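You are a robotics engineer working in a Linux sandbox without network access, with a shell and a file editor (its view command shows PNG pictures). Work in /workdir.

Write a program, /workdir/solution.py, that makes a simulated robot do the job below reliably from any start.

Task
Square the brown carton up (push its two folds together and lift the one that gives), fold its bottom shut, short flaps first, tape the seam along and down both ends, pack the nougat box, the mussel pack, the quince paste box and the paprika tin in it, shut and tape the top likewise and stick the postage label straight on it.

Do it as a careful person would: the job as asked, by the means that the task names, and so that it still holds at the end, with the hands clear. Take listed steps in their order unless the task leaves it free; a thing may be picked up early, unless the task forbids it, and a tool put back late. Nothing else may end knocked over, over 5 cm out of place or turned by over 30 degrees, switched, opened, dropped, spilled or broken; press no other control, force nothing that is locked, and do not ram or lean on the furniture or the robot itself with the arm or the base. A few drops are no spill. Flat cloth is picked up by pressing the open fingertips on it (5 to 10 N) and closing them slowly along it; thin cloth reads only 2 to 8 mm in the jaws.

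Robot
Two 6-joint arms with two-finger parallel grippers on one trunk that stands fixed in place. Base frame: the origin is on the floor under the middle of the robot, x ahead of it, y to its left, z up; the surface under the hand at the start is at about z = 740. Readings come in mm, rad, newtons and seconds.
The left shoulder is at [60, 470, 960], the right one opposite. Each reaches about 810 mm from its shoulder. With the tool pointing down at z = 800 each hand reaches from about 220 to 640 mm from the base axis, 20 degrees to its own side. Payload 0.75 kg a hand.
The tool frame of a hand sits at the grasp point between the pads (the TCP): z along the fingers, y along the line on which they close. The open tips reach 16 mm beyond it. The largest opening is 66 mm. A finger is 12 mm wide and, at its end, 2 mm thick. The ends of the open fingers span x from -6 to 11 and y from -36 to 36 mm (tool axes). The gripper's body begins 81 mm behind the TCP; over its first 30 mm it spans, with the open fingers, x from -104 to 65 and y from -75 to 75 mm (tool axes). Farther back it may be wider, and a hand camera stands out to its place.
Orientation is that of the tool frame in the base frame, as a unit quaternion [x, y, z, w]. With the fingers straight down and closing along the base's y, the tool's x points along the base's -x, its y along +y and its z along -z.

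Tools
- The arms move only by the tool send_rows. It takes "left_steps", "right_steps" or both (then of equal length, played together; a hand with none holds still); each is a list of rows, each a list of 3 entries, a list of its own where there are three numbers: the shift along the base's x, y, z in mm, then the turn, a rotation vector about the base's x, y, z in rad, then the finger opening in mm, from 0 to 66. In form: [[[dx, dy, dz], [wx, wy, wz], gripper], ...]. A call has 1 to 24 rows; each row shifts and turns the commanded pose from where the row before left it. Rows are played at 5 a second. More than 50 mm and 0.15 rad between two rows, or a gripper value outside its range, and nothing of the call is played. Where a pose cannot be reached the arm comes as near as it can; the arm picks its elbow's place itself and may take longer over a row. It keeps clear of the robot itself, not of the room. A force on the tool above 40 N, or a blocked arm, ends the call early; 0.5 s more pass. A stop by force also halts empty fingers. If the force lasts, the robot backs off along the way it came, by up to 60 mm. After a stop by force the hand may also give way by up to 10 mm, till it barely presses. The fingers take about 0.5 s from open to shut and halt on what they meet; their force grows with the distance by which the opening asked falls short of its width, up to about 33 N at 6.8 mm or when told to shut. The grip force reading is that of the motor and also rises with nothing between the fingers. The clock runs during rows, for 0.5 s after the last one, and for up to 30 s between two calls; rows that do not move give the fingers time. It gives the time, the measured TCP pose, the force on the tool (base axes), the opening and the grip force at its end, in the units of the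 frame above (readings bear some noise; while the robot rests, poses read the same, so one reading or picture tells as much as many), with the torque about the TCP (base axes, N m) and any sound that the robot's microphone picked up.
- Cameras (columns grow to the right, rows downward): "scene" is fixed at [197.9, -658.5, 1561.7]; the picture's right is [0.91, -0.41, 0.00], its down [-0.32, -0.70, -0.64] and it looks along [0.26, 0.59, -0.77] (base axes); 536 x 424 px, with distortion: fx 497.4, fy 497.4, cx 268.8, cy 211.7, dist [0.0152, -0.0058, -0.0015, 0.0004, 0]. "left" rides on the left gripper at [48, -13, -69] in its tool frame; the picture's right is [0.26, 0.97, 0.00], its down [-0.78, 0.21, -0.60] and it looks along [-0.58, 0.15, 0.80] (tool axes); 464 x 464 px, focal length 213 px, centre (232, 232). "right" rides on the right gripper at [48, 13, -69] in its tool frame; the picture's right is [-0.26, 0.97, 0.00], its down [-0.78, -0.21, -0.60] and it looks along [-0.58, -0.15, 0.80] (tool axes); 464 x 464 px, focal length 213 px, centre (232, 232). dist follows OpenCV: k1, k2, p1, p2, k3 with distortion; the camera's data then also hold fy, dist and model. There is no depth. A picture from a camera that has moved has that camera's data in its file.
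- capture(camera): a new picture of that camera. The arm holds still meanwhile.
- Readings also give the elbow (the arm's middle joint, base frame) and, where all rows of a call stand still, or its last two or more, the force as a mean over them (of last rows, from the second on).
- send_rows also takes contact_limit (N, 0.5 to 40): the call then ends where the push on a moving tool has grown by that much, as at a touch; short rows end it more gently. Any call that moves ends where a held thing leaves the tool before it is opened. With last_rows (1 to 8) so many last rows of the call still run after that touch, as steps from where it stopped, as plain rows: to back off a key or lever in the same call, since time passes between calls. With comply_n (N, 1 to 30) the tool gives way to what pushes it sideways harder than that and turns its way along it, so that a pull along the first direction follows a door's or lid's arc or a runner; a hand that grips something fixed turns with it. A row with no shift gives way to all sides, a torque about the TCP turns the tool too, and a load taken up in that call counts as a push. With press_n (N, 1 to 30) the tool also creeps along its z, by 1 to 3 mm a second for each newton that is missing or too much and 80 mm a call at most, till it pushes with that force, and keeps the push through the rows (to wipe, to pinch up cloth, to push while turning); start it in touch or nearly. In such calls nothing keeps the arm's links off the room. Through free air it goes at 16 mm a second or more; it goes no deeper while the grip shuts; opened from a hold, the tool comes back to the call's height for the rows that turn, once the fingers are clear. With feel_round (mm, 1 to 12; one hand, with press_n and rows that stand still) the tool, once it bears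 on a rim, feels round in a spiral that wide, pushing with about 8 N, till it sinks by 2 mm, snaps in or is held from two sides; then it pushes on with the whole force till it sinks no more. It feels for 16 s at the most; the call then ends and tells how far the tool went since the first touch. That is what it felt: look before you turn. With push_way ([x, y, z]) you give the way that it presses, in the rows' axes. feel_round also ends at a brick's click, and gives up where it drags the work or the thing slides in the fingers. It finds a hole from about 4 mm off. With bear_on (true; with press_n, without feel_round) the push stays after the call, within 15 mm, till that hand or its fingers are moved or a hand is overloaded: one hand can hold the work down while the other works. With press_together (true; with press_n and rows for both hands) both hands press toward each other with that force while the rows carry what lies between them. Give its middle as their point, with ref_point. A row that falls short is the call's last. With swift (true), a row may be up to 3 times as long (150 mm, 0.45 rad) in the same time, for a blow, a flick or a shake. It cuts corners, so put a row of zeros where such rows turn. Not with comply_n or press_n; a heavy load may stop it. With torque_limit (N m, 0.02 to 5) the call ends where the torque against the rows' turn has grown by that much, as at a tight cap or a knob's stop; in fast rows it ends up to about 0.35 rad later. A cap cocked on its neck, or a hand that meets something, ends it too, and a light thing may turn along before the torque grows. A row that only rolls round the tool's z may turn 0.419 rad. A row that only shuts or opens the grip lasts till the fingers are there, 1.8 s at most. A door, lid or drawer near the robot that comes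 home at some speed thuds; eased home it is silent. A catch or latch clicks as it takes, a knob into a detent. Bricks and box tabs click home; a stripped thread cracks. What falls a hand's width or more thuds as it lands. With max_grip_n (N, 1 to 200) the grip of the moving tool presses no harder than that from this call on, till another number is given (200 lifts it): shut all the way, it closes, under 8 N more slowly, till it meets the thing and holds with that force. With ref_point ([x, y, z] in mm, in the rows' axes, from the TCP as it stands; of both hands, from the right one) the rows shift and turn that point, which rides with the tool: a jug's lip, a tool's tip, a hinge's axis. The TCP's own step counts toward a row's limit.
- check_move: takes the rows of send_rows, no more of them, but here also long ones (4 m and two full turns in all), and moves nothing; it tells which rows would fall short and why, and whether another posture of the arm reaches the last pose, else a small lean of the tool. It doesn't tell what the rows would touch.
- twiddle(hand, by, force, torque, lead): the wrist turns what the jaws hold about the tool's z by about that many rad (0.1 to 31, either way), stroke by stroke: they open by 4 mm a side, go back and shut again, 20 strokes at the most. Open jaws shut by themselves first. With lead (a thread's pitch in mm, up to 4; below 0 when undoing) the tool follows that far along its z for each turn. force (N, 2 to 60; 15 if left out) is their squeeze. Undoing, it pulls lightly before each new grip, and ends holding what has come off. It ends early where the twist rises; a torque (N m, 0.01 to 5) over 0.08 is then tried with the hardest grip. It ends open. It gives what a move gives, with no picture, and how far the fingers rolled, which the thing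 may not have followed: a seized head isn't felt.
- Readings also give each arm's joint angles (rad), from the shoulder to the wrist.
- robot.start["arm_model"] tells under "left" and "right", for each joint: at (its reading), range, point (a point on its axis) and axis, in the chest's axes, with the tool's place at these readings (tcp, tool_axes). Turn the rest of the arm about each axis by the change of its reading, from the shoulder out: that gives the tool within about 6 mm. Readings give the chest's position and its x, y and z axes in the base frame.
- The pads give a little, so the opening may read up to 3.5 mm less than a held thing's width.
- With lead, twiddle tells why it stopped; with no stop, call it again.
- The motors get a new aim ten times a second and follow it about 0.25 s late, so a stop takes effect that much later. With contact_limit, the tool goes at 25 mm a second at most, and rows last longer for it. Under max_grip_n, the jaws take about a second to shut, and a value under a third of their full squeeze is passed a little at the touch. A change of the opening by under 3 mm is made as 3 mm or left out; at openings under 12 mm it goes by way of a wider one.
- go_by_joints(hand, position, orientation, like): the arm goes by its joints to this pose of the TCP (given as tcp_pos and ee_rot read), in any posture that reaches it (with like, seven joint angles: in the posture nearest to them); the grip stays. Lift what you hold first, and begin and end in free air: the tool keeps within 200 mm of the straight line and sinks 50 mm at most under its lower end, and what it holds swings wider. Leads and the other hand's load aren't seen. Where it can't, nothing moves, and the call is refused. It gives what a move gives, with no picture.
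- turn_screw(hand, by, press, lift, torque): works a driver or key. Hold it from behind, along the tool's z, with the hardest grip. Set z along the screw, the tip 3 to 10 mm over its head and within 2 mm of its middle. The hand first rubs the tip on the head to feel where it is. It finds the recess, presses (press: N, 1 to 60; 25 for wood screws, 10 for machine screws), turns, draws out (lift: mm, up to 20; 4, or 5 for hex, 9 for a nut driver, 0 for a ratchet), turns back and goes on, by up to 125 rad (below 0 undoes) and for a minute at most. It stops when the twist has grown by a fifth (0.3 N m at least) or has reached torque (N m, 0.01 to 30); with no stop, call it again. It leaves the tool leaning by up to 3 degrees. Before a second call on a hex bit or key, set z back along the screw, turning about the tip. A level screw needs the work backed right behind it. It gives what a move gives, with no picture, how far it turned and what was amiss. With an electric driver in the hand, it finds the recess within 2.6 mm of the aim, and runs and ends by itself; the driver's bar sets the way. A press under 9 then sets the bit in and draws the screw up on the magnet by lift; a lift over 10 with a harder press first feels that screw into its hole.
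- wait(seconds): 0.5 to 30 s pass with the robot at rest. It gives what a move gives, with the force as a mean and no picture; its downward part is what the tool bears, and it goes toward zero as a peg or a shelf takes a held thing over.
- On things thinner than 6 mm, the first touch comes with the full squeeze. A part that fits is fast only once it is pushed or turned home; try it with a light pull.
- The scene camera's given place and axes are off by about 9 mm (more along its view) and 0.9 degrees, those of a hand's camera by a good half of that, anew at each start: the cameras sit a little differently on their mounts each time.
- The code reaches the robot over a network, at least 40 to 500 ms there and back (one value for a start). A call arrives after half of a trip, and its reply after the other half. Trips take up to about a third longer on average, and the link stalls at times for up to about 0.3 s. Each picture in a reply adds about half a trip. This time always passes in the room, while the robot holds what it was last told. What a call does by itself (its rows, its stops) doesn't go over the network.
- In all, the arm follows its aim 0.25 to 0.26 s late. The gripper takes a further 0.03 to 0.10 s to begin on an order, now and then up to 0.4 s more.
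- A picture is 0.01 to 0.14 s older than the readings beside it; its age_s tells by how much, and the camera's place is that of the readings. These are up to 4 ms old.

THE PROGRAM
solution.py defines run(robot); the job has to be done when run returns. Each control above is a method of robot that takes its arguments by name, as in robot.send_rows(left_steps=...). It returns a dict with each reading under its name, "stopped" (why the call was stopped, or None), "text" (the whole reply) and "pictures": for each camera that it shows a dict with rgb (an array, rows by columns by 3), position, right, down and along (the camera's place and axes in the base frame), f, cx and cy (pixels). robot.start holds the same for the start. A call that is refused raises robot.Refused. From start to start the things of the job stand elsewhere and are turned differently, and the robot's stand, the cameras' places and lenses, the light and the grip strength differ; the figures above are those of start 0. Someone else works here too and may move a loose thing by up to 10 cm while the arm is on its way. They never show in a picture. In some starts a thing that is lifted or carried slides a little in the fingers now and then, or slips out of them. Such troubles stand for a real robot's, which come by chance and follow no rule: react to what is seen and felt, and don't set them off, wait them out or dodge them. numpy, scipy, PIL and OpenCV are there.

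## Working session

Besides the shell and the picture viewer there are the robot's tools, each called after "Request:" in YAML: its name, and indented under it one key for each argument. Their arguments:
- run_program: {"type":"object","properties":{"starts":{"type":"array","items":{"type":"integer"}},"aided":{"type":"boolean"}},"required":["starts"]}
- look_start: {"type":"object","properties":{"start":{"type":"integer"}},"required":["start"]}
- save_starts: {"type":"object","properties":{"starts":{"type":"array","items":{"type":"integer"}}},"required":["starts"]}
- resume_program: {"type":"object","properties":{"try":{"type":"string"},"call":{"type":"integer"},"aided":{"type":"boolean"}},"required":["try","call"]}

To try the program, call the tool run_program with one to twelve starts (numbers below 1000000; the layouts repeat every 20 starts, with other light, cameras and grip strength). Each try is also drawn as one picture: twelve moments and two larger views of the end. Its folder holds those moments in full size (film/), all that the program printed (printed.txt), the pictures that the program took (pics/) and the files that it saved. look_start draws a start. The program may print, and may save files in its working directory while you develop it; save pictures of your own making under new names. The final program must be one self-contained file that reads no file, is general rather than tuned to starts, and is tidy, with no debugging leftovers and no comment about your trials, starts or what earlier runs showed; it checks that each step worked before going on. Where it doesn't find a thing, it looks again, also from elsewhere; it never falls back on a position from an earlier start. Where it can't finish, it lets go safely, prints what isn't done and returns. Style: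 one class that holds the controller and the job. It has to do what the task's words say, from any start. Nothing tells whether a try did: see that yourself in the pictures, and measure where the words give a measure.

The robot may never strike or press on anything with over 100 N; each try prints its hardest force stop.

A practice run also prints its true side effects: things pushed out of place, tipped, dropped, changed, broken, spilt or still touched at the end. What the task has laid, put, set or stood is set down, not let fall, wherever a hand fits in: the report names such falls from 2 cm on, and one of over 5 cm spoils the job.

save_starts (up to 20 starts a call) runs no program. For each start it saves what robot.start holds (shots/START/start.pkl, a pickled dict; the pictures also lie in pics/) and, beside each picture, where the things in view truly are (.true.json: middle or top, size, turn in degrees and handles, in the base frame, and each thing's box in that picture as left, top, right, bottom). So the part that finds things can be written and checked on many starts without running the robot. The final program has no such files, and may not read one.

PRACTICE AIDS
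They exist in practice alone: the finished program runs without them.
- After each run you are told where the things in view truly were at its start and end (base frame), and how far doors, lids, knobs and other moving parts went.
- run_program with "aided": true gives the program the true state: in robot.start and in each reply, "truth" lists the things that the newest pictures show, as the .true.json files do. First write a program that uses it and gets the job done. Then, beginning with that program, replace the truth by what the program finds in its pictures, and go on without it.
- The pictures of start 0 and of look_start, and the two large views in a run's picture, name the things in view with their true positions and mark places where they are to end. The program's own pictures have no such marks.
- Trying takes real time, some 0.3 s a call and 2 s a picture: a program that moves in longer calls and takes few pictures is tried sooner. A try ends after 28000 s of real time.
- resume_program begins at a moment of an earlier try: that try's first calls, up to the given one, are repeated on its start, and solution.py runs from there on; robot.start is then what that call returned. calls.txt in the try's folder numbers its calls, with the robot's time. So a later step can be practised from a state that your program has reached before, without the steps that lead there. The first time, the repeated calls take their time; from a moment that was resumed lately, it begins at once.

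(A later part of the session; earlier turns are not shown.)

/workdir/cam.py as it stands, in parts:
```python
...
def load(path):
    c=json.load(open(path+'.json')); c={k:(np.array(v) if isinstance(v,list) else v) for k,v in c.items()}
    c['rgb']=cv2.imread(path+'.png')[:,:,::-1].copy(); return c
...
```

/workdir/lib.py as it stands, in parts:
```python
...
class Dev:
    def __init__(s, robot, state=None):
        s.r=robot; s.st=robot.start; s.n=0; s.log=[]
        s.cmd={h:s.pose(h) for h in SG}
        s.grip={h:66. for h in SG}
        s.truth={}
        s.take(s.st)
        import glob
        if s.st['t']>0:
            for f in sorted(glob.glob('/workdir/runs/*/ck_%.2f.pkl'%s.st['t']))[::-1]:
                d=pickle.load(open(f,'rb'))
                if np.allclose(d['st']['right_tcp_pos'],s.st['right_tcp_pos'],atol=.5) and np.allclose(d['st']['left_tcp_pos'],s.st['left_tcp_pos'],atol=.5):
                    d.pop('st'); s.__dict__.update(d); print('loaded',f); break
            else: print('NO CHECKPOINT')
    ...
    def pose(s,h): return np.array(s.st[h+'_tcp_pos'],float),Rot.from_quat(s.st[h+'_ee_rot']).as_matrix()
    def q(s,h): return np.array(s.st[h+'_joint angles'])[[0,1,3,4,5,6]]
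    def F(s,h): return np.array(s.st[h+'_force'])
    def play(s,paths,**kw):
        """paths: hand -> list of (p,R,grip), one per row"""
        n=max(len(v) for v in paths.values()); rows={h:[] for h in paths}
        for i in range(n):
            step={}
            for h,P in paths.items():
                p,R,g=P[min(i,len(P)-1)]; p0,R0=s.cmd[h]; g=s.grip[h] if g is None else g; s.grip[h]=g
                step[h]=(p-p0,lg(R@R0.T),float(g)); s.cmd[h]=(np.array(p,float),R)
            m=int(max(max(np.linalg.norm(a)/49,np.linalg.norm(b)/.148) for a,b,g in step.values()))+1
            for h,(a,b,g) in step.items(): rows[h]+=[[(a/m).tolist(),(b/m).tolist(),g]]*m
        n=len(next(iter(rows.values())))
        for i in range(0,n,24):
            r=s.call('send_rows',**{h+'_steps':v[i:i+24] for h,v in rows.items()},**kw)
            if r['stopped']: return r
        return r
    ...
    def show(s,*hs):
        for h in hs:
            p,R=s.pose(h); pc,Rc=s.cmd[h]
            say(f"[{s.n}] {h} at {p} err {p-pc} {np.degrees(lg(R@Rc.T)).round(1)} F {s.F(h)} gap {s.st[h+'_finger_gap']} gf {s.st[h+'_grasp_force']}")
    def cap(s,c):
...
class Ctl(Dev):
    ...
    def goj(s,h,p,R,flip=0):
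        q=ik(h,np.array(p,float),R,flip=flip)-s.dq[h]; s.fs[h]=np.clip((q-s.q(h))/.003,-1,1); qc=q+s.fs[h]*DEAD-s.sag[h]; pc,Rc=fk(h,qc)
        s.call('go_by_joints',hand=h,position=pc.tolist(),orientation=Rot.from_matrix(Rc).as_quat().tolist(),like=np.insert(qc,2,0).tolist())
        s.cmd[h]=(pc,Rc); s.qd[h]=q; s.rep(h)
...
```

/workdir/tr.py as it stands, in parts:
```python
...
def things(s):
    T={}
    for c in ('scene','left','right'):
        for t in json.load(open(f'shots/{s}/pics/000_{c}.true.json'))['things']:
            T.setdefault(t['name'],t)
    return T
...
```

```bash
cd /workdir && cat solution.py && cat tr.py cam.py last.sh mont.py && cat shots/6/pics/*scene*.true.json | head -c 5000
```

```text
import sys; sys.path.insert(0,'/workdir')
from lib import *
def run(robot):
    d=Ctl(robot,DQS[6]); p0,R0=d.pose('right')
    for x,y in ((120,-150),(140,-150),(160,-150),(180,-150),(200,-150),(220,-150),(250,-150),(60,-150),(0,-150),(160,-300),(200,-300),(240,-470),(200,-470),(160,-650),(200,-650),(160,-760)):
        rows=[[[x-p0[0],y-p0[1],0],[0,0,0],0]]+[[[0,0,960-p0[2]],[0,0,0],0]]+[[[0,0,-10],[0,0,0],0]]*22
        t=robot.check_move(right_steps=rows)['text']; say(x,y,t[:230].replace('\n',' / '))
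import json,glob
def things(s):
    T={}
    for c in ('scene','left','right'):
        for t in json.load(open(f'shots/{s}/pics/000_{c}.true.json'))['things']:
            T.setdefault(t['name'],t)
    return T
if __name__=='__main__':
    A=[things(s) for s in range(20)]
    names=[]
    for T in A:
        for n in T:
            if n not in names: names.append(n)
    for n in names:
        print('==',n)
        for s,T in enumerate(A):
            if n in T:
                t=T[n]
                if 'flap' in n or 'wall' in n:
                    if s>2: continue
                print(s,' '.join(f'{k}={v}' for k,v in t.items() if k not in('name','box','tilt')).replace('.0,',',').replace('.0]',']'))
import numpy as np, cv2, json, pickle
def load(path):
    c=json.load(open(path+'.json')); c={k:(np.array(v) if isinstance(v,list) else v) for k,v in c.items()}
    c['rgb']=cv2.imread(path+'.png')[:,:,::-1].copy(); return c
def proj(c,P):
    P=np.asarray(P,float)-c['position']
    x=P@c['right'];y=P@c['down'];z=P@c['along']
    z=np.where(z<1,1e-3,z)
    x=x/z;y=y/z
    if 'dist' in c:
        k1,k2,p1,p2,k3=c['dist']; r=x*x+y*y; r=np.minimum(r,2); g=1+k1*r+k2*r*r+k3*r**3
        x,y=x*g+2*p1*x*y+p2*(r+2*x*x),y*g+p1*(r+2*y*y)+2*p2*x*y
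    return np.stack([c['cx']+c['f']*x,c['cy']+c.get('fy',c['f'])*y],-1)
def top(c,z=745,x=(150,850),y=(-850,550),s=3):
    X,Y=np.meshgrid(np.arange(x[1],x[0],-s),np.arange(y[1],y[0],-s),indexing='ij')
    uv=proj(c,np.stack([X,Y,np.full(X.shape,z)],-1)).astype(np.float32)
    return cv2.remap(c['rgb'][:,:,::-1].copy(),uv[...,0],uv[...,1],cv2.INTER_LINEAR)
#!/bin/bash
# usage: last.sh [cols scale glob...]  -> prints log of newest run, montage of its pictures in v/a.png
R=$(ls -d /workdir/runs/*/ | sort | tail -1); echo $R; cat $R/log.txt | cut -c1-${W:-220} | tail -${N:-80}
cd $R/pics; F=$(ls ${3:-*.png} | grep -v ^000_ | tail -${M:-12}); python3 /workdir/mont.py /workdir/v/a.png ${1:-4} ${2:-0.8} $F
import sys, cv2, numpy as np
def mont(files, out, cols=3, scale=1.0, labels=True):
    ims=[]
    for f in files:
        im=cv2.imread(f) if isinstance(f,str) else f
        im=cv2.resize(im,None,fx=scale,fy=scale,interpolation=cv2.INTER_CUBIC if scale>1 else cv2.INTER_AREA)
        if labels and isinstance(f,str):
            cv2.putText(im,'/'.join(f.split('/')[-3:]).replace('/pics',''),(3,14),0,0.45,(0,255,255),1)
        ims.append(im)
    h=max(i.shape[0] for i in ims); w=max(i.shape[1] for i in ims)
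    rows=(len(ims)+cols-1)//cols
    M=np.zeros((rows*h,cols*w,3),np.uint8)
    for k,i in enumerate(ims):
        M[k//cols*h:k//cols*h+i.shape[0],k%cols*w:k%cols*w+i.shape[1]]=i
    cv2.imwrite(out,M)
if __name__=='__main__':
    mont(sys.argv[4:],sys.argv[1],int(sys.argv[2]),float(sys.argv[3]))
{"time_s": 0.0, "things": [{"name": "brown carton", "centre": [431.0, -128.0, 742.0], "size": [210.0, 96.0, 4.0], "yaw": -90.0, "tilt": 0, "foot_top_z": [740.0, 743.0]}, {"name": "nougat box", "centre": [572.0, 200.0, 759.0], "size": [135.0, 52.0, 22.0], "yaw": 87.0, "tilt": 0, "foot_top_z": [748.0, 770.0], "box": [243, 108, 289, 160]}, {"name": "brown carton inside", "top": [388.0, -128.0, 816.0], "size": [198.0, 133.0], "yaw": -90.0}, {"name": "mussel pack", "centre": [486.0, 193.0, 762.0], "size": [100.0, 56.0, 28.0], "yaw": 82.0, "tilt": 0, "foot_top_z": [748.0, 776.0], "box": [222, 132, 261, 177]}, {"name": "quince paste box", "centre": [398.0, 326.0, 766.0], "size": [50.0, 70.0, 36.0], "yaw": 81.0, "tilt": 0, "foot_top_z": [748.0, 784.0], "box": [177, 122, 200, 149]}, {"name": "paprika tin", "centre": [518.0, 315.0, 781.0], "size": [48.0, 38.0, 66.0], "yaw": 91.0, "tilt": 0, "foot_top_z": [748.0, 814.0], "box": [216, 94, 234, 126]}, {"name": "postage label", "centre": [372.0, 203.0, 823.0], "size": [76.0, 114.0, 0.0], "yaw": 85.0, "tilt": 0, "foot_top_z": [822.0, 824.0], "box": [178, 145, 228, 193]}, {"name": "label feeder", "centre": [346.0, 206.0, 785.0], "size": [120.0, 118.0, 75.0], "yaw": 85.0, "tilt": 0, "foot_top_z": [748.0, 823.0], "box": [156, 145, 224, 215]}, {"name": "brown carton left bottom flap", "centre": [349.0, -95.0, 748.0], "handles": [[321.0, -118.0, 749.0]], "moves": "turns", "axis": [0.0, -1.0, 0.03], "pivot": [386.0, -95.0, 748.0], "now": 0.0, "shut_open":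 [90.0, 0.0], "box": [276, 283, 299, 306]}, {"name": "brown carton front bottom flap", "centre": [345.0, -128.0, 742.0], "handles": [[317.0, -94.0, 742.0]], "moves": "turns", "axis": [0.0, 1.0, 0.0], "pivot": [382.0, -128.0, 742.0], "now": 0.0, "shut_open": [90.0, 0.0], "box": [280, 292, 299, 332]}, {"name": "brown carton left wall", "centre": [431.0, -95.0, 748.0], "moves": "turns", "axis": [-1.0, 0.0, 0.0], "pivot": [431.0, -168.0, 749.0], "now": 2.0, "shut_open": [90.0, 0.0], "box": [281, 228, 329, 291]}, {"name": "parcel board", "centre": [451.0, 246.0, 744.0], "size": [235.0, 330.0, 8.0], "yaw": 85.0, "tilt": 0, "foot_top_z": [740.0, 748.0], "box": [143, 88, 294, 217]}, {"name": "brown carton left top flap", "centre": [512.0, -95.0, 748.0], "handles": [[540.0, -95.0, 748.0]], "moves": "turns", "axis": [0.0, 1.0, -0.03], "pivot": [475.0, -95.0, 748.0], "now": 0.0, "shut_open": [90.0, 0.0], "box": [295, 215, 350, 267]}, {"name": "brown carton back bottom flap", "centre": [346.0, -273.0, 751.0], "handles": [[317.0, -307.0, 751.0]], "moves": "turns", "axis": [0.0, -1.0, 0.0], "pivot": [382.0, -273.0, 751.0], "now": 0.0, "shut_open": [90.0, 0.0], "box": [281, 293, 357, 386]}, {"name": "brown carton front top flap", "centre": [516.0, -128.0, 742.0], "handles": [[544.0, -128.0, 742.0]], "moves": "turns", "axis": [0.0, -1.0, 0.0], "pivot": [479.0, -128.0, 742.0], "now": 0.0, "shut_open": [90.0, 0.0], "box": [322, 214, 353, 267]}, {"name": "brown carton back wall", "centre": [431.0, -273.0, 751.0], "moves": "turns", "axis": [-1.0, 0.0, 0.0], "pivot": [431.0, -378.0, 749.0], "now": 178.0, "shut_open": [90.0, 0.0], "box": [299, 267, 389, 366]}]}
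```

View /workdir/start0/pics/000_scene.png

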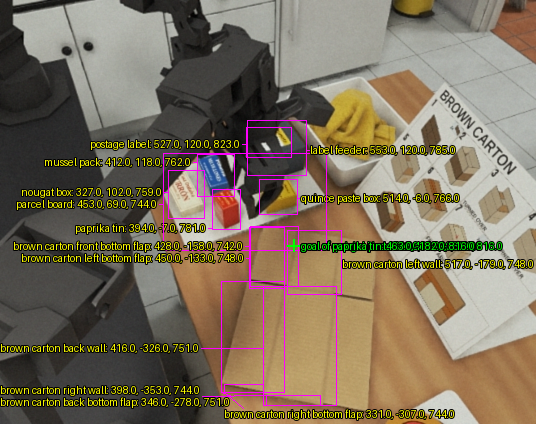

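```bash
cd /workdir && cat lay.py | head -50; ls v | head -80; python3 tr.py | grep -A20 -E "^== (brown carton|tape gun|[a-z ]*board)$" | cut -c1-150; python3 tr.py | grep "^=="
```

```text
from lib import *
from mont import mont
from tr import things
import cam
ims=[]
for s in range(20):
    c=cam.load(f'shots/{s}/pics/000_scene'); st=3.4
    a,b=np.meshgrid(np.arange(520,-800,-st),np.arange(900,50,-st)); P=np.stack([b,a,np.full_like(a,740)],-1)
    uv=cam.proj(c,P.reshape(-1,3)).reshape(*a.shape,2).astype('f'); im=cv2.remap(cv2.imread(f'shots/{s}/pics/000_scene.png'),uv[...,0],uv[...,1],1)
    px=lambda p:(int((520-p[1])/st),int((900-p[0])/st))
    T=things(s); T=T if isinstance(T,dict) else {t['name']:t for t in T}
    for n,t in T.items():
        if 'size' in t and 'centre' in t:
            R=Rz(np.radians(t['yaw']))[:2,:2]; w,h=t['size'][:2]; C=[(-w/2,-h/2),(w/2,-h/2),(w/2,h/2),(-w/2,h/2)]
            if n=='brown carton': C=[(-105,-121),(250,-121),(250,121),(-105,121)]
            cv2.polylines(im,[np.array([px(t['centre'][:2]+R@A(*k)) for k in C])],True,(255,0,0),1)
    for r in (600,720): cv2.circle(im,px((60,470)),int(r/st),(0,200,0),1)
    cv2.line(im,px((900,0)),px((0,0)),(0,0,255),1); cv2.line(im,px((400,600)),px((400,-900)),(0,0,255),1); cv2.putText(im,str(s),(3,18),0,.6,(0,255,255),2); ims.append(im)
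mont(ims,'v/a.png',5,1)
a.png
b.png
c.png
camfit.pkl
== brown carton
0 centre=[498, -206, 742] size=[210, 96, 4] yaw=-124.0 foot_top_z=[740, 743]
1 centre=[490, -156, 742] size=[210, 96, 4] yaw=-72.0 foot_top_z=[740, 743]
2 centre=[450, -105, 742] size=[210, 96, 4] yaw=-74.0 foot_top_z=[740, 743]
3 centre=[474, -138, 742] size=[210, 96, 4] yaw=-100.0 foot_top_z=[740, 743]
4 centre=[343, -103, 742] size=[210, 96, 4] yaw=-78.0 foot_top_z=[740, 743]
5 centre=[358, -229, 742] size=[210, 96, 4] yaw=-94.0 foot_top_z=[740, 743]
6 centre=[431, -128, 742] size=[210, 96, 4] yaw=-90.0 foot_top_z=[740, 743]
7 centre=[395, -170, 742] size=[210, 96, 4] yaw=-86.0 foot_top_z=[740, 743]
8 centre=[468, -123, 742] size=[210, 96, 4] yaw=-113.0 foot_top_z=[740, 743]
9 centre=[369, -137, 742] size=[210, 96, 4] yaw=-67.0 foot_top_z=[740, 743]
10 centre=[330, -305, 742] size=[210, 96, 4] yaw=-73.0 foot_top_z=[740, 743]
12 centre=[464, -161, 742] size=[210, 96, 4] yaw=-56.0 foot_top_z=[740, 743]
17 centre=[468, -172, 742] size=[210, 96, 4] yaw=-83.0 foot_top_z=[740, 743]
18 centre=[464, -231, 742] size=[210, 96, 4] yaw=-86.0 foot_top_z=[740, 743]
== nougat box
0 centre=[327, 102, 759] size=[135, 52, 22] yaw=-87.0 foot_top_z=[748, 770]
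1 centre=[343, 158, 759] size=[135, 52, 22] yaw=-87.0 foot_top_z=[748, 770]
2 centre=[337, 97, 759] size=[135, 52, 22] yaw=-7.0 foot_top_z=[748, 770]
3 centre=[382, 156, 759] size=[135, 52, 22] yaw=-87.0 foot_top_z=[748, 770]
4 centre=[286, 214, 759] size=[135, 52, 22] yaw=-87.0 foot_top_z=[748, 770]
--
== parcel board
0 centre=[453, 69, 744] size=[235, 330, 8] yaw=-89.0 foot_top_z=[740, 748]
1 centre=[469, 125, 744] size=[235, 330, 8] yaw=-89.0 foot_top_z=[740, 748]
2 centre=[391, 215, 744] size=[235, 330, 8] yaw=-9.0 foot_top_z=[740, 748]
3 centre=[508, 123, 744] size=[235, 330, 8] yaw=-89.0 foot_top_z=[740, 748]
4 centre=[411, 180, 744] size=[235, 330, 8] yaw=-89.0 foot_top_z=[740, 748]
6 centre=[451, 246, 744] size=[235, 330, 8] yaw=85.0 foot_top_z=[740, 748]
7 centre=[418, 141, 744] size=[235, 330, 8] yaw=-170.0 foot_top_z=[740, 748]
8 centre=[471, 174, 744] size=[235, 330, 8] yaw=-93.0 foot_top_z=[740, 748]
9 centre=[488, 213, 744] size=[235, 330, 8] yaw=-13.0 foot_top_z=[740, 748]
10 centre=[386, 39, 744] size=[235, 330, 8] yaw=-9.0 foot_top_z=[740, 748]
11 centre=[521, 112, 744] size=[235, 330, 8] yaw=90.0 foot_top_z=[740, 748]
13 centre=[416, 105, 744] size=[235, 330, 8] yaw=-88.0 foot_top_z=[740, 748]
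14 centre=[449, 276, 744] size=[235, 330, 8] yaw=172.0 foot_top_z=[740, 748]
15 centre=[511, 203, 744] size=[235, 330, 8] yaw=-91.0 foot_top_z=[740, 748]
16 centre=[455, 46, 744] size=[235, 330, 8] yaw=87.0 foot_top_z=[740, 748]
17 centre=[471, 146, 744] size=[235, 330, 8] yaw=-92.0 foot_top_z=[740, 748]
18 centre=[406, 105, 744] size=[235, 330, 8] yaw=-179.0 foot_top_z=[740, 748]
== label feeder
0 centre=[553, 120, 785] size=[120, 118, 75] yaw=-89.0 foot_top_z=[748, 823]
1 centre=[569, 176, 785] size=[120, 118, 75] yaw=-89.0 foot_top_z=[748, 823]
== brown carton
== nougat box
== brown carton inside
== mussel pack
== quince paste box
== paprika tin
== postage label
== parcel board
== label feeder
== brown carton back bottom flap
== brown carton right bottom flap
== brown carton back wall
== brown carton left bottom flap
== brown carton front bottom flap
== brown carton right wall
== brown carton left wall
== brown carton left top flap
== brown carton front top flap
== brown carton back top flap
== yellow t-shirt
== carton leaflet
== red tape gun
```

```bash
cd /workdir && python3 lay.py && cp v/a.png v/lay.png; ls runs | tail -30; ls runs/021_start6 runs/021_start6/pics runs/018_start6/pics
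```

```text
002_start4
003_start4
004_start28
004_start4
004_start8
005_start4
006_start6
007_start6
008_start6
009_start6
010_start6
011_start6
012_start6
013_start6
014_start6
015_start6
016_start6
017_start6
018_start6
019_start6
020_start6
021_start6
022_start6
023_start6
024_start6
025_start6
runs/018_start6/pics:
144_scene.json
144_scene.png
146_scene.json
146_scene.png
149_scene.json
149_scene.png
151_scene.json
151_scene.png
153_scene.json
153_scene.png
155_scene.json
155_scene.png
157_scene.json
157_scene.png
159_scene.json
159_scene.png
161_scene.json
161_scene.png
163_scene.json
163_scene.png
165_scene.json
165_scene.png
167_scene.json
167_scene.png
169_scene.json
169_scene.png
171_scene.json
171_scene.png
173_scene.json
173_scene.png
176_scene.json
176_scene.png

runs/021_start6:
calls.txt
ck_9.30.pkl
film
film.png
log.txt
pics
printed.txt
solution.py

runs/021_start6/pics:
000_left.json
000_left.png
000_right.json
000_right.png
000_scene.json
000_scene.png
005_right.json
005_right.png
007_right.json
007_right.png
011_right.json
011_right.png
012_scene.json
012_scene.png
```

View /workdir/v/lay.png

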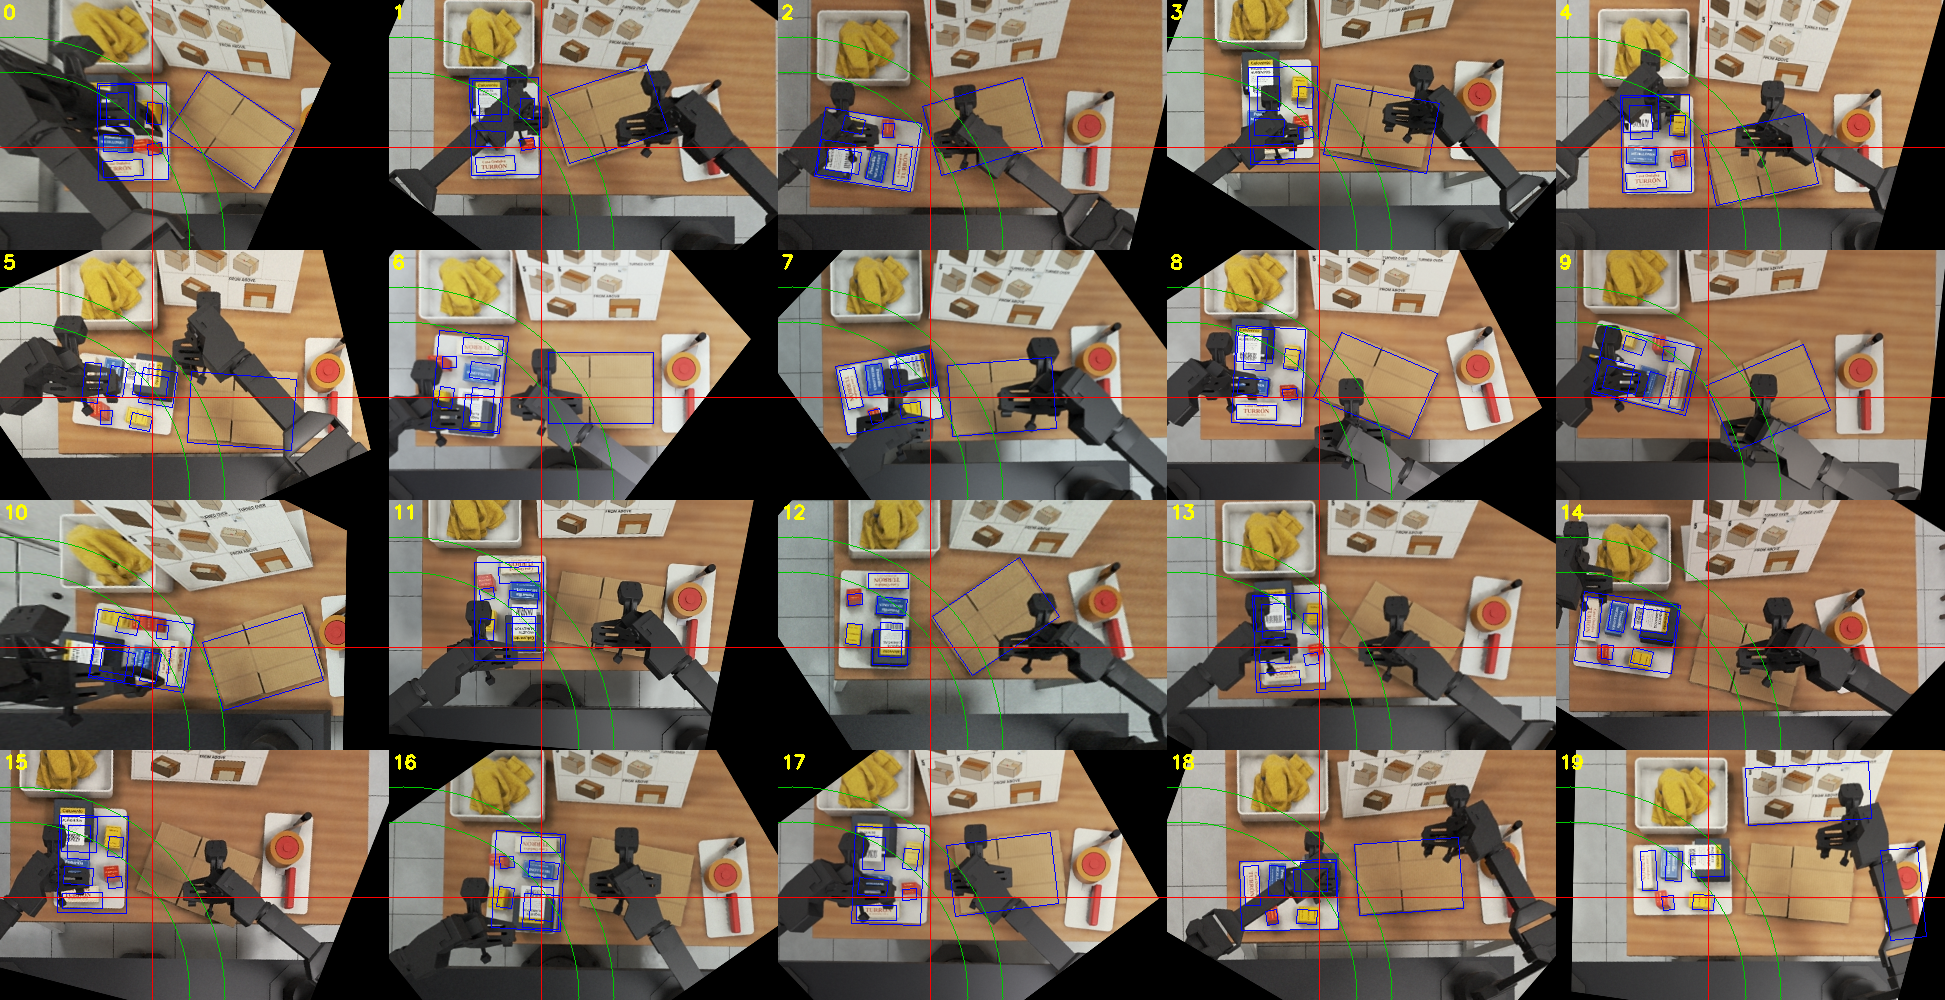

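```bash
mkdir -p /workdir/src && cd /workdir && cat > src/00_head.py <<'EOF'
"""Squares up a flat carton, shuts and tapes its bottom, packs it, seals it and labels it.

Lengths are in mm and poses are true poses in the base frame: the joint readings plus
offsets that the program finds from its own pictures.
"""
import itertools
from types import SimpleNamespace as Record

import cv2
import numpy as np
from scipy.optimize import least_squares
from scipy.sparse.csgraph import dijkstra
from scipy.spatial.transform import Rotation

X, Y, Z = np.eye(3)
SIDE = {"left": -1.0, "right": 1.0}
OTHER = {"left": "right", "right": "left"}
TABLE = 740.0

# The arms.
LOW = np.array([-3.054, -1.815, 0.035, -3.054, -1.832, -3.054])
HIGH = np.array([3.054, 1.221, 3.106, 3.054, 2.199, 3.054])
UPPER_ARM, ELBOW_BEND, FOREARM, HAND = np.hypot(300, 60), np.arctan2(60, 300), 300.0, 199.7
JOINT_COST = np.array([1.5, 1.5, 1.2, 0.6, 0.7, 0.5])
TIP = np.array([0.0, 0.0, 16.0])
OPEN = 66.0

EOF
cat > src/10_math.py <<'EOF'

def vec(*values):
    return np.array(values, float)


def norm(v):
    return np.linalg.norm(v, axis=-1)


def unit(v):
    v = np.asarray(v, float)
    return v / norm(v)[..., None]


def wrap(angle, period=2 * np.pi):
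    return (angle + period / 2) % period - period / 2


def turn(rotvec):
    rotvec = np.asarray(rotvec, float)
    return Rotation.from_rotvec(rotvec.reshape(-1, 3)).as_matrix().reshape(rotvec.shape + (3,))


def spin(axis, degrees):
    return turn(np.radians(degrees)[..., None] * unit(axis))


def rotvec(rot):
    return Rotation.from_matrix(rot.reshape(-1, 3, 3)).as_rotvec().reshape(rot.shape[:-1])


def heading(v):
    return np.degrees(np.arctan2(v[1], v[0]))


def frame(z, x=None, y=None):
    """The rotation with this z axis and its x (or y) axis as near as can be to the one given."""
    z = unit(z)
    x = np.cross(y, z) if x is None else np.asarray(x, float)
    x = unit(x - z * (x * z).sum(-1, keepdims=True))
    return np.stack([x, np.cross(z, x), z + 0 * x], -1)


def about(axis, angle):
    """Rotations about a coordinate axis (0, 1 or 2), for an array of angles in rad."""
    rot = np.zeros(np.shape(angle) + (3, 3))
    i, j = (axis + 1) % 3, (axis + 2) % 3
    rot[..., axis, axis] = 1
    rot[..., i, i] = rot[..., j, j] = np.cos(angle)
    rot[..., j, i] = np.sin(angle)
    rot[..., i, j] = -rot[..., j, i]
    return rot


def shoulder(hand):
    return vec(60, -470 * SIDE[hand], 960)


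def links(hand, q):
    """Elbow, wrist, TCP and tool rotation for joint angles q (any number of them at once)."""
    s = SIDE[hand]
    base = about(2, s * q[..., 0])
    elbow = shoulder(hand) + UPPER_ARM * (base @ about(1, q[..., 1] + ELBOW_BEND))[..., 2]
    fore = base @ about(1, q[..., 1] + q[..., 2])
    wrist = elbow + FOREARM * fore[..., 2]
    rot = fore @ about(2, s * q[..., 3]) @ about(1, q[..., 4]) @ about(2, s * q[..., 5])
    return elbow, wrist, wrist + HAND * rot[..., 2], rot


def forward(hand, q):
    return links(hand, q)[2:]


def inverse(hand, pos, rot, flipped=False):
    """Joint angles for tool poses, NaN where the pose is too far."""
    s = SIDE[hand]
    w = pos - HAND * rot[..., 2] - shoulder(hand)
    cos = ((w * w).sum(-1) - UPPER_ARM ** 2 - FOREARM ** 2) / (2 * UPPER_ARM * FOREARM)
    bend = np.arccos(np.clip(cos, -1, 1))
    q1 = np.arctan2(w[..., 1], w[..., 0])
    q2 = (np.arctan2(np.hypot(w[..., 0], w[..., 1]), w[..., 2]) - ELBOW_BEND
          - np.arctan2(FOREARM * np.sin(bend), UPPER_ARM + FOREARM * np.cos(bend)))
    q3 = bend + ELBOW_BEND
    m = np.swapaxes(about(2, q1) @ about(1, q2 + q3), -1, -2) @ rot
    q4 = wrap(s * np.arctan2(m[..., 1, 2], m[..., 0, 2]) + np.pi * flipped)
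    q5 = np.arccos(np.clip(m[..., 2, 2], -1, 1)) * (-1 if flipped else 1)
    q6 = wrap(s * np.arctan2(m[..., 2, 1], -m[..., 2, 0]) + np.pi * flipped)
    q = np.stack([s * q1, q2, q3, q4, q5, q6], -1)
    return np.where(np.abs(cos)[..., None] <= 1, q, np.nan)


def between(start, end, count):
    """Poses after start up to end, in count even steps."""
    part = np.arange(1, count + 1)[:, None] / count
    swing = rotvec(end[1] @ start[1].T)
    return start[0] + part * (end[0] - start[0]), turn(part * swing) @ start[1]


def box(centre, size, rot=None):
    return Record(centre=np.array(centre, float), half=np.array(size, float) / 2,
                  rot=np.eye(3) if rot is None else rot)


def box_distance(b, points):
    d = np.abs((points - b.centre) @ b.rot) - b.half
    return norm(np.maximum(d, 0)) + np.minimum(d.max(-1), 0)


def fill(b, radius):
    """Balls (x, y, z, radius) that roughly fill a box."""
    radius = min(radius, max(b.half.min(), 5.0))
    spans = np.maximum(b.half - radius, 0)
    axes = [np.linspace(-s, s, int(np.ceil(s / radius * 1.2)) + 1) for s in spans]
    points = np.array(list(itertools.product(*axes))) @ b.rot.T + b.centre
    return np.column_stack([points, np.full(len(points), radius)])


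def hand_balls(hand, opening):
    """Balls that fill the fingers, and balls that fill the rest of the hand, in the tool frame."""
    fingers, body = [], []
    for side in (-1, 1):
        for z in (15, 6, -4, -15, -27, -40):
            radius, half = 1 + (16 - z) * 0.197, 5 + (16 - z) * 0.41
            fingers += [(x * (half - radius), side * (opening / 2 + radius), z, radius) for x in (-1, 0, 1)]
        body += [(x, side * (opening / 2 + 12), -64, 14) for x in (-9, 9)]
        body += [(-95, side * 15, -107, 10), (-95, side * 15, -133, 10)]
    body += [(x, y, -91, 12) for x in (-24, 14) for y in np.linspace(-64, 64, 7)]
    body += [(x, 13 * SIDE[hand], -84, 16) for x in (34, 51)]
    body += [(x, 0, -120, 25) for x in (-45, -78)]
    body += [(0, 0, z, 35) for z in (-120, -155, -190, -220)]
    return np.array(fingers, float), np.array(body, float)

EOF
cat > src/20_motion.py <<'EOF'

class Packer:
    """The arms' controller, the eyes and the job."""

    def __init__(self, robot):
        self.robot = robot
        self.now = robot.start
        self.rng = np.random.default_rng(0)
        self.offset = {h: np.zeros(6) for h in SIDE}
        self.grip = {h: OPEN for h in SIDE}
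        self.load = {h: np.zeros((0, 4)) for h in SIDE}
        # What must be added to a joint's aim against friction and sag, going down and going up.
        friction, sag = vec(3, 14, 7.5, 4.5, 5.5, 4.5) / 1000, vec(0, 17, 3, 0, 2, 0) / 1000
        self.lead = {h: np.array([-friction - sag, friction - sag]) for h in SIDE}
        self.aim, self.extra, self.sent, self.run_up = {}, {}, {}, {}
        for hand in SIDE:
            self.restart(hand)
        self.world = {"table": box((600, 0, TABLE - 50), (2000, 2400, 100)),
                      "stand": box((0, 0, 730), (350, 1400, 200))}
        self.setup()

    # ------------------------------------------------------------------ readings

    def call(self, name, **arguments):
        reply = getattr(self.robot, name)(**arguments)
        if "t" in reply:
            self.now = reply
        return reply

    def reading(self, hand):
        return np.delete(np.array(self.now[hand + "_joint angles"], float), 2)

    def joints(self, hand):
        return self.reading(hand) + self.offset[hand]

    def pose(self, hand):
        """Where the tool is."""
        return forward(hand, self.joints(hand))

    def goal(self, hand):
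        """Where the tool was last told to be."""
        return forward(hand, self.aim[hand] + self.offset[hand])

    def force(self, hand):
        return np.array(self.now[hand + "_force"], float)

    def gap(self, hand):
        return self.now[hand + "_finger_gap"]

    def restart(self, hand):
        """Takes over the measured pose as the commanded one, as the robot does after a stop."""
        self.aim[hand] = self.reading(hand)
        self.extra[hand] = np.zeros(6)
        self.run_up[hand] = np.zeros(6)
        self.sent[hand] = (np.array(self.now[hand + "_tcp_pos"], float),
                           Rotation.from_quat(self.now[hand + "_ee_rot"]).as_matrix())

    # ------------------------------------------------------------------ moving

    def command(self, hand, q):
        """Aims at true joint angles q and gives the angles to command for them."""
        aim = q - self.offset[hand]
        step = aim - self.aim[hand]
        lead = np.where(step > 0, self.lead[hand][1], self.lead[hand][0])
        self.extra[hand] = self.extra[hand] + (lead - self.extra[hand]) * np.minimum(np.abs(step) / 0.002, 1)
        self.run_up[hand] = step + np.where(step * self.run_up[hand] >= 0, self.run_up[hand], 0)
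        self.aim[hand] = aim
        return aim + self.extra[hand]

    def learn(self, hand):
        """After a move through free air, corrects the leads by what the joints fell short."""
        error = np.clip(self.reading(hand) - self.aim[hand], -0.02, 0.02)
        for joint in np.flatnonzero(np.abs(self.run_up[hand]) > 0.003):
            self.lead[hand][int(self.run_up[hand][joint] > 0), joint] -= 0.7 * error[joint]
        self.run_up[hand] = np.zeros(6)

    def follow(self, paths, grips=None, free=False, **options):
        """Plays joint paths (one row each entry) of one or both hands; tells whether they ran out."""
        self.grip.update(grips or {})
        rows = {hand: [] for hand in paths}
        for i in range(max(map(len, paths.values()))):
            steps = {}
            for hand, path in paths.items():
                pos, rot = forward(hand, self.command(hand, path[min(i, len(path) - 1)]))
                steps[hand] = pos - self.sent[hand][0], rotvec(rot @ self.sent[hand][1].T)
                self.sent[hand] = pos, rot
            parts = 1 + int(max(max(norm(shift) / 49, norm(swing) / 0.148) for shift, swing in steps.values()))
            for hand, (shift, swing) in steps.items():
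                rows[hand] += [[(shift / parts).tolist(), (swing / parts).tolist(), float(self.grip[hand])]] * parts
        for first in range(0, len(rows[hand]), 24):
            reply = self.call("send_rows", **{h + "_steps": r[first:first + 24] for h, r in rows.items()}, **options)
            short = [h for h in paths if any(key.startswith(h + " hand out of reach") for key in reply)]
            if reply["stopped"] or short:
                for hand in SIDE if reply["stopped"] else paths:
                    self.restart(hand)
                return False
        if free:
            for hand in paths:
                self.learn(hand)
        return True

    def solve(self, hand, pos, rot):
        """The joint path for a row of tool poses, in the wrist's present posture."""
        path = inverse(hand, np.asarray(pos, float), rot, self.aim[hand][4] + self.offset[hand][4] < 0)
        if np.isnan(path).any():
            raise RuntimeError(f"the {hand} hand cannot reach")
        return path

    def line(self, hand, points, rots=None, step=25.0, swing=0.1):
        """The joint path along straight lines through TCP points (with rotations, if it turns)."""
        last = self.goal(hand)
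        points = np.reshape(points, (-1, 3))
        rots = np.broadcast_to(last[1] if rots is None else rots, (len(points), 3, 3))
        parts = []
        for pose in zip(points, rots):
            count = max(norm(pose[0] - last[0]) / step, norm(rotvec(pose[1] @ last[1].T)) / swing, 1)
            parts.append(self.solve(hand, *between(last, pose, int(np.ceil(count - 1e-6)))))
            last = pose
        return np.concatenate(parts)

    def glide(self, hand, points, rots=None, step=25.0, grip=None, **options):
        grips = None if grip is None else {hand: grip}
        return self.follow({hand: self.line(hand, points, rots, step)}, grips, **options)

    def shift(self, hand, by, **options):
        return self.glide(hand, self.goal(hand)[0] + by, **options)

    def together(self, poses, count, grips=None, **options):
        """Moves both hands along straight lines in the same count of rows."""
        return self.follow({h: self.solve(h, *between(self.goal(h), pose, count)) for h, pose in poses.items()},
                           grips, **options)

    def set_grip(self, hand, opening, rows=3, **options):
        return self.follow({hand: [self.aim[hand] + self.offset[hand]] * rows}, {hand: opening}, **options)

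    def settle(self, *hands, tolerance=2.0):
        """Nudges hands in free air until they stand where they were told to."""
        for _ in range(3):
            paths = {}
            for hand in hands:
                if norm(self.pose(hand)[0] - self.goal(hand)[0]) > tolerance:
                    paths[hand] = [self.aim[hand] + self.offset[hand]] * 2
                    self.extra[hand] = self.extra[hand] + self.aim[hand] - self.reading(hand)
                    self.aim[hand] = self.reading(hand)
            if not paths:
                return
            self.follow(paths, free=True)

    # ------------------------------------------------------------------ planning

    def balls(self, hand, q, opening=None):
        """Centres and radii of balls that fill the arm, and how many of them (the first) may touch things."""
        fingers, body = hand_balls(hand, self.grip[hand] if opening is None else opening)
        local = np.vstack([self.load[hand], fingers, body])
        elbow, wrist, pos, rot = links(hand, q)
        part = np.linspace(0, 0.85, 6)[:, None]
        centres = np.concatenate([pos[..., None, :] + local[:, :3] @ np.swapaxes(rot, -1, -2),
                                  elbow[..., None, :] + part * (wrist - elbow)[..., None, :]], -2)
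        return centres, np.r_[local[:, 3], np.full(6, 38.0)], len(local) - len(body)

    def clearance(self, hand, q, opening=None, touch=(), ignore=(), other=None):
        """How far the arm stays from everything at each of the joint vectors q.

        The fingers and what they hold may meet the things named in touch. The other arm is taken
        to stand at the joint angles other, or where it is.
        """
        centres, radii, soft = self.balls(hand, q, opening)
        lowest, highest = centres.reshape(-1, 3).min(0) - 100, centres.reshape(-1, 3).max(0) + 100
        room = np.full(q.shape[:-1], 60.0)
        for name, b in self.world.items():
            span = np.abs(b.rot) @ b.half
            if name.startswith(tuple(ignore)) or (b.centre + span < lowest).any() or (b.centre - span > highest).any():
                continue
            first = soft if name.startswith(tuple(touch)) else 0
            room = np.minimum(room, (box_distance(b, centres[..., first:, :]) - radii[first:]).min(-1))
        if "arm" not in ignore:
            theirs, their_radii, _ = self.balls(OTHER[hand], self.joints(OTHER[hand]) if other is None else other)
            near = ((theirs > lowest - 40) & (theirs < highest + 40)).all(-1)
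            if near.any():
                theirs = theirs[near]
                square = (centres ** 2).sum(-1)[..., None] - 2 * centres @ theirs.T + (theirs ** 2).sum(-1)
                apart = np.sqrt(np.maximum(square, 0)) - radii[:, None] - their_radii[near]
                room = np.minimum(room, apart.min((-1, -2)) - 10)
        return room

    def choose(self, hand, pos, rot, cost=0.0, want=20.0, least=3.0, **contact):
        """Picks the best of several strokes, given as poses [option, waypoint].

        Gives a record with the option's index, its joint angles and its score (lower is better),
        or None if the arm can do none of them with the least clearance.
        """
        pos, rot = np.broadcast_arrays(np.asarray(pos, float)[..., None], rot)
        pos = pos[..., 0]
        count = len(pos)
        q = np.concatenate([inverse(hand, pos, rot, flipped) for flipped in (False, True)])
        read = q - self.offset[hand]
        slack = np.minimum(read - LOW, HIGH - read).min((-1, -2))
        slack = np.minimum(slack, q[..., 2].min(-1) - ELBOW_BEND - 0.2)
        slack = np.minimum(slack, np.abs(read[..., 4]).min(-1) - 0.15)
        jump = np.abs(np.diff(q, axis=1)).max((-1, -2), initial=0)
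        score = (np.tile(cost + np.zeros(count), 2) + 10 * np.maximum(0.3 - slack, 0)
                 + 0.3 * np.abs(q[:, 0] - self.joints(hand)) @ JOINT_COST)
        order = [i for i in np.argsort(score) if slack[i] > 0.05 and jump[i] < 1.2]
        best = None
        for first in range(0, len(order), 24):
            some = np.array(order[first:first + 24])
            if best and score[some[0]] > best.score:
                break
            room = self.clearance(hand, q[some], **contact).min(-1)
            total = np.where(room > least, score[some] + 0.4 * np.maximum(want - room, 0), np.inf)
            k = np.argmin(total)
            if total[k] < (best.score if best else np.inf):
                index = some[k] % count
                best = Record(index=index, q=q[some[k]], score=total[k], room=room[k], pos=pos[index], rot=rot[index])
        return best

    def route(self, hand, start, end, **contact):
        """Joint waypoints from start to end that keep clear of everything."""
        ends = np.array([start, end])
        end_points = forward(hand, ends)[0]
        end_room = np.minimum(self.clearance(hand, ends, **contact), 20) - 3

        def clear(q):
            away = norm(forward(hand, q)[0][:, None] - end_points) + 60 * norm((q[:, None] - ends)[..., 3:])
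            return self.clearance(hand, q, **contact) > np.minimum(end_room + 0.2 * away, 25).min(-1)

        def passable(a, b):
            return clear(np.linspace(a, b, int(np.abs(b - a) @ JOINT_COST / 0.07) + 3)).all()

        if passable(start, end):
            return [end]
        nodes = [start, end]
        for q in ends:
            pos, rot = forward(hand, q)
            ways = [Z, -rot[:, 2], unit(Z - rot[:, 2] + 1e-6), unit(shoulder(hand) + 400 * Z - pos)]
            lifted = pos + np.array([way * far for way in ways for far in (40, 90, 160, 250)])
            nodes += list(inverse(hand, lifted, np.broadcast_to(rot, (len(lifted), 3, 3)), q[4] < 0))
        nodes = np.array([q for q in nodes if not np.isnan(q).any()])
        for spread in (0.15, 0.3, 0.5):
            a, b = (nodes[self.rng.integers(len(nodes), size=90)] for _ in range(2))
            mixed = a + self.rng.random((90, 1)) * (b - a) + self.rng.normal(0, spread, (90, 6))
            mixed[:, 1] -= self.rng.random(90) * 2 * spread
            extra = np.vstack([nodes[2:], mixed])
            read = extra - self.offset[hand]
            extra = extra[((read > LOW + 0.08) & (read < HIGH - 0.08)).all(-1) & (extra[:, 2] > 0.4)]
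            nodes = np.vstack([ends, extra[clear(extra)]])
            length = norm((nodes[:, None] - nodes) * JOINT_COST) + 0.15
            length[0, 1] = length[1, 0] = np.inf
            passed = set()
            for _ in range(150):
                far, before = dijkstra(length + 0.15 * length ** 2, indices=1, return_predecessors=True)
                if np.isinf(far[0]):
                    break
                chain = [0]
                while chain[-1] != 1:
                    chain.append(before[chain[-1]])
                for i, j in zip(chain, chain[1:]):
                    if (i, j) not in passed and not passable(nodes[i], nodes[j]):
                        length[i, j] = length[j, i] = np.inf
                        break
                    passed.add((i, j))
                else:
                    return list(nodes[chain[1:]])
        raise RuntimeError(f"no clear way for the {hand} arm")

    def by_joints(self, hand, q, depth=0):
        """One straight move in joint space, for where rows would meet the wrist's singularity."""
        before = self.aim[hand], self.extra[hand], self.run_up[hand]
        command = self.command(hand, q)
        pos, rot = forward(hand, command)
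        try:
            reply = self.call("go_by_joints", hand=hand, position=pos.tolist(), like=np.insert(command, 2, 0).tolist(),
                              orientation=Rotation.from_matrix(rot).as_quat().tolist())
        except self.robot.Refused:
            self.aim[hand], self.extra[hand], self.run_up[hand] = before
            middle = (self.aim[hand] + self.offset[hand] + q) / 2
            if abs(middle[4]) < 0.15:
                middle[4] = np.copysign(0.15, middle[4])
            return depth < 3 and self.by_joints(hand, middle, depth + 1) and self.by_joints(hand, q, depth + 1)
        self.sent[hand] = pos, rot
        if reply["stopped"]:
            for h in SIDE:
                self.restart(h)
        return not reply["stopped"]

    def travel(self, hand, end, grip=None, pace=1.0, **contact):
        """Takes the arm through free air to the joint angles end."""
        if grip is not None:
            contact["opening"] = max(grip, self.grip[hand])
            if grip != self.grip[hand] and self.clearance(hand, self.joints(hand), **contact) < 5:
                contact["opening"] = self.grip[hand]
                self.travel(hand, end, None, pace, **contact)
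                self.set_grip(hand, grip)
                return
        grips = None if grip is None else {hand: grip}
        for _ in range(3):
            last, path, fine = self.aim[hand] + self.offset[hand], [], True
            for q in self.route(hand, last, end, **contact):
                wrist = vec(last[4], q[4]) - self.offset[hand][4]
                if wrist[0] * wrist[1] < 0 or np.abs(wrist).min() < 0.14:
                    fine = fine and (not path or self.follow({hand: path}, grips)) and self.by_joints(hand, q)
                    path = []
                else:
                    pos, rot = forward(hand, np.linspace(last, q, 11))
                    rows = max(norm(np.diff(pos, axis=0)).max() * 10 / 45, np.abs(q - last).max() / 0.16,
                               norm(rotvec(rot[1:] @ np.swapaxes(rot[:-1], 1, 2))).max() * 10 / 0.135)
                    path += list(np.linspace(last, q, int(rows / pace) + 2)[1:])
                last = q
            if fine and self.follow({hand: path + [end]}, grips, free=True):
                if np.abs(self.joints(hand) - end).max() < 0.1:
                    return
                self.restart(hand)
        raise RuntimeError(f"the {hand} arm was stopped on its way")

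EOF
cat > build.py <<'EOF'
import glob,sys
def source(): return '\n'.join(open(f).read().rstrip('\n')+'\n' for f in sorted(glob.glob('/workdir/src/*.py')))
if __name__=='__main__':
    open(sys.argv[1] if len(sys.argv)>1 else '/workdir/core.py','w').write(source())
EOF
cat runs/018_start6/solution.py; cat runs/016_start6/solution.py; cat runs/024_start6/solution.py; cat runs/024_start6/log.txt | head -50; python3 - <<'EOF'
from tr import things
for s in range(20):
    T=things(s)
    print(s,[(n,T[n]['centre'],T[n]['size'],T[n]['yaw']) for n in ('carton leaflet','red tape gun','yellow t-shirt') if n in T])
EOF
```

```text
import sys; sys.path.insert(0,'/workdir')
from lib import *
def run(robot):
    d=Ctl(robot,DQS[6])
    def side(t,az):
        R=toolR(tilt(t,az),-tilt(90,az)); return R,A(-6,0,16)
    def at(h,p,t,n=4):
        R,o=side(t,-90 if h=='left' else 90); return d.seg(h,A(*p)-R@o,R,n=n)
    x=437; yA=48-85; yB=-307+151-85
    def arc(th,push,r=145): th=np.radians(th); return (x,yB-r*np.cos(th)+push,744+r*np.sin(th)-6)
    d.run({'right':at('right',arc(60,8),15,12),'left':at('left',(x,yA-6,746),42,12)}); d.state()
    d.run({'right':at('right',arc(72,3,130),15,5),'left':at('left',(x,yA-6,748),52,5)}); d.state(); d.ck('72')
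    for th in (90,100,110,120):
        d.run({'right':at('right',arc(th,3,125),15,6)}); d.rep('left'); d.state()
        d.run({'right':at('right',arc(th-20,-3,125),15,6)}); d.state()
        d.run({'right':at('right',arc(th-40,-3,125),15,6)}); d.state()
    d.run({'right':at('right',arc(60,-3,125),15,6)}); d.state(); d.call('wait',seconds=10); d.state()
import sys; sys.path.insert(0,'/workdir')
from lib import *
def run(robot):
    d=Ctl(robot,DQS[6])
    def side(t,az):
        R=toolR(tilt(t,az),-tilt(90,az)); return R,A(-6,0,16)
    def at(h,p,t,n=4):
        R,o=side(t,-90 if h=='left' else 90); return d.seg(h,A(*p)-R@o,R,n=n)
    c=d.truth['brown carton']['centre']; yA=c[1]+105; yC=c[1]-250; x=c[0]
    d.run({'left':at('left',(x,yA+10,744),25,4),'right':at('right',(x,yC-10,744),15,4)})
    d.run({'left':at('left',(x,yA-8,744),25,4)})
    d.run({'right':at('right',(x,yC+22,744),15,8)}); d.rep('left')
    d.run({'right':at('right',(x,yC+22,768),15,6)}); d.state(); d.ck('plank')
    for k in range(1,12):
        r=d.run({'right':at('right',(x,yC+22+6*k,768+2*k),15,3)}); d.rep('left'); d.state()
        if r['stopped']: break
    d.cap('right'); d.cap('left')
import sys; sys.path.insert(0,'/workdir')
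from lib import *
import lib
def run(robot):
    d=Ctl(robot,DQS[6]); d.rep=lambda *h:None
    def pose(h,p,t,kind='open'):
        az=-90 if h=='left' else 90
        if kind=='flat': R=toolR(tilt(t,az),[-1,0,0]); o=A(0,2*np.sign(-R[2,1]),16)
        else: R=toolR(tilt(t,az),-tilt(90,az)); o=A(4 if t>0 else -4,0,16)
        return A(*p)-R@o,R
    def at(h,p,t,kind='open',n=None,v=25): return d.seg(h,*pose(h,p,t,kind),g=66 if kind=='open' else 0,n=n,v=v)
    def theta():
        d.cap('scene'); T={t['name'][13:]:t for t in d.last_truth}
        return [T[n]['now'] if n[0] in 'lr' else 180-T[n]['now'] for n in T if n.endswith('wall')][0]
    d.by('left',[0,0,90]); d.by('right',[0,0,90])
    jmove(d,'right',ik('right',*pose('right',(434,-392,850),8),flip=0)); jmove(d,'left',ik('left',*pose('left',(434,0,850),30),flip=0))
    first=True
    for kind,tl,tr,hh in (('open',28,10,25),('open',45,10,25),('open',45,5,60),('flat',45,8,40),('side',45,8,40),('open',35,12,45),('flat',35,12,40)):
        theta(); I=d.truth['inside']['top']; x=I[0]+42; yA=I[1]+105; yC=I[1]-250
        d.run({'left':at('left',(x,yA+25,800),tl,kind),'right':at('right',(x,yC-18,800),tr)})
        d.run({'left':at('left',(x,yA+20,742),tl,kind,v=15),'right':at('right',(x,yC-18,742),tr,v=15)})
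        d.run({'left':at('left',(x,yA+2,742),tl,kind,v=10)})
        d.run({'right':at('right',(x,yC+24,742),tr,v=8)})
        dy=355-np.sqrt(355**2-hh**2); d.run({'right':at('right',(x,yC+24+dy,742+hh+6),tr,v=8)})
        log=[]
        for k in range(8):
            r=d.run({'right':at('right',(x,yC+24+dy+5*k,742+hh+6-5*k*hh/355),tr,n=3)}); th=theta(); F=d.F('right')
            log.append('%.0f:%.1f'%(-F[1],th))
            if r['stopped'] or th>4 or np.linalg.norm(F)>35: break
        say(kind,tl,tr,hh,'inside z',d.truth['inside']['top'][2],' '.join(log),'| left',d.F('left'),d.true('left')[0]-d.goal('left')[0])
        d.run({'right':at('right',(x,yC-12,748),tr,v=8)})
    q [ 0.13  0.26  1.91  0.17  0.98 -1.52]
    q [ 0.77  0.73  1.23  0.5   0.87 -1.03]
open 28 10 25 inside z 818.0 18:12.6 | left [-2.8 11.8 10.7] [ 7.49  9.05 -1.97]
open 45 10 25 inside z 824.0 23:2.0 28:2.0 32:2.0 35:2.0 | left [-8.6 17.2 14.6] [4.81 4.8  0.66]
open 45 5 60 inside z 833.0 21:2.0 27:2.0 32:2.0 33:2.1 37:2.1 | left [-10.2  19.9  15.8] [ 5.94  6.2  -0.1 ]
flat 45 8 40 inside z 828.0 17:2.0 22:2.0 27:2.0 29:2.0 31:2.0 35:2.0 | left [-3.5 19.2 10.8] [14.48 11.51 -3.33]
side 45 8 40 inside z 817.0 0:2.1 1:2.1 4:2.1 4:2.1 4:2.1 4:2.1 4:2.1 4:2.1 | left [-3.3  2.6  6.9] [ 0.93 -0.96 -0.11]
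  SOUND heard thud, thud
  STOPPED stopped in row 4 (left hand): the force on the tool passed its limit at 48 N (the readings are from after the stop); the commanded pose is now the measured one
  STOPPED stopped in row 5 (left hand): the force on the tool passed its limit at 41 N (the readings are from after the stop); the commanded pose is now the measured one
0 []
1 []
2 []
3 []
4 []
5 []
6 []
7 []
8 []
9 []
10 []
11 []
12 []
13 []Traceback (most recent call last):
  File "<stdin>", line 4, in <module>
KeyError: 'size'
```

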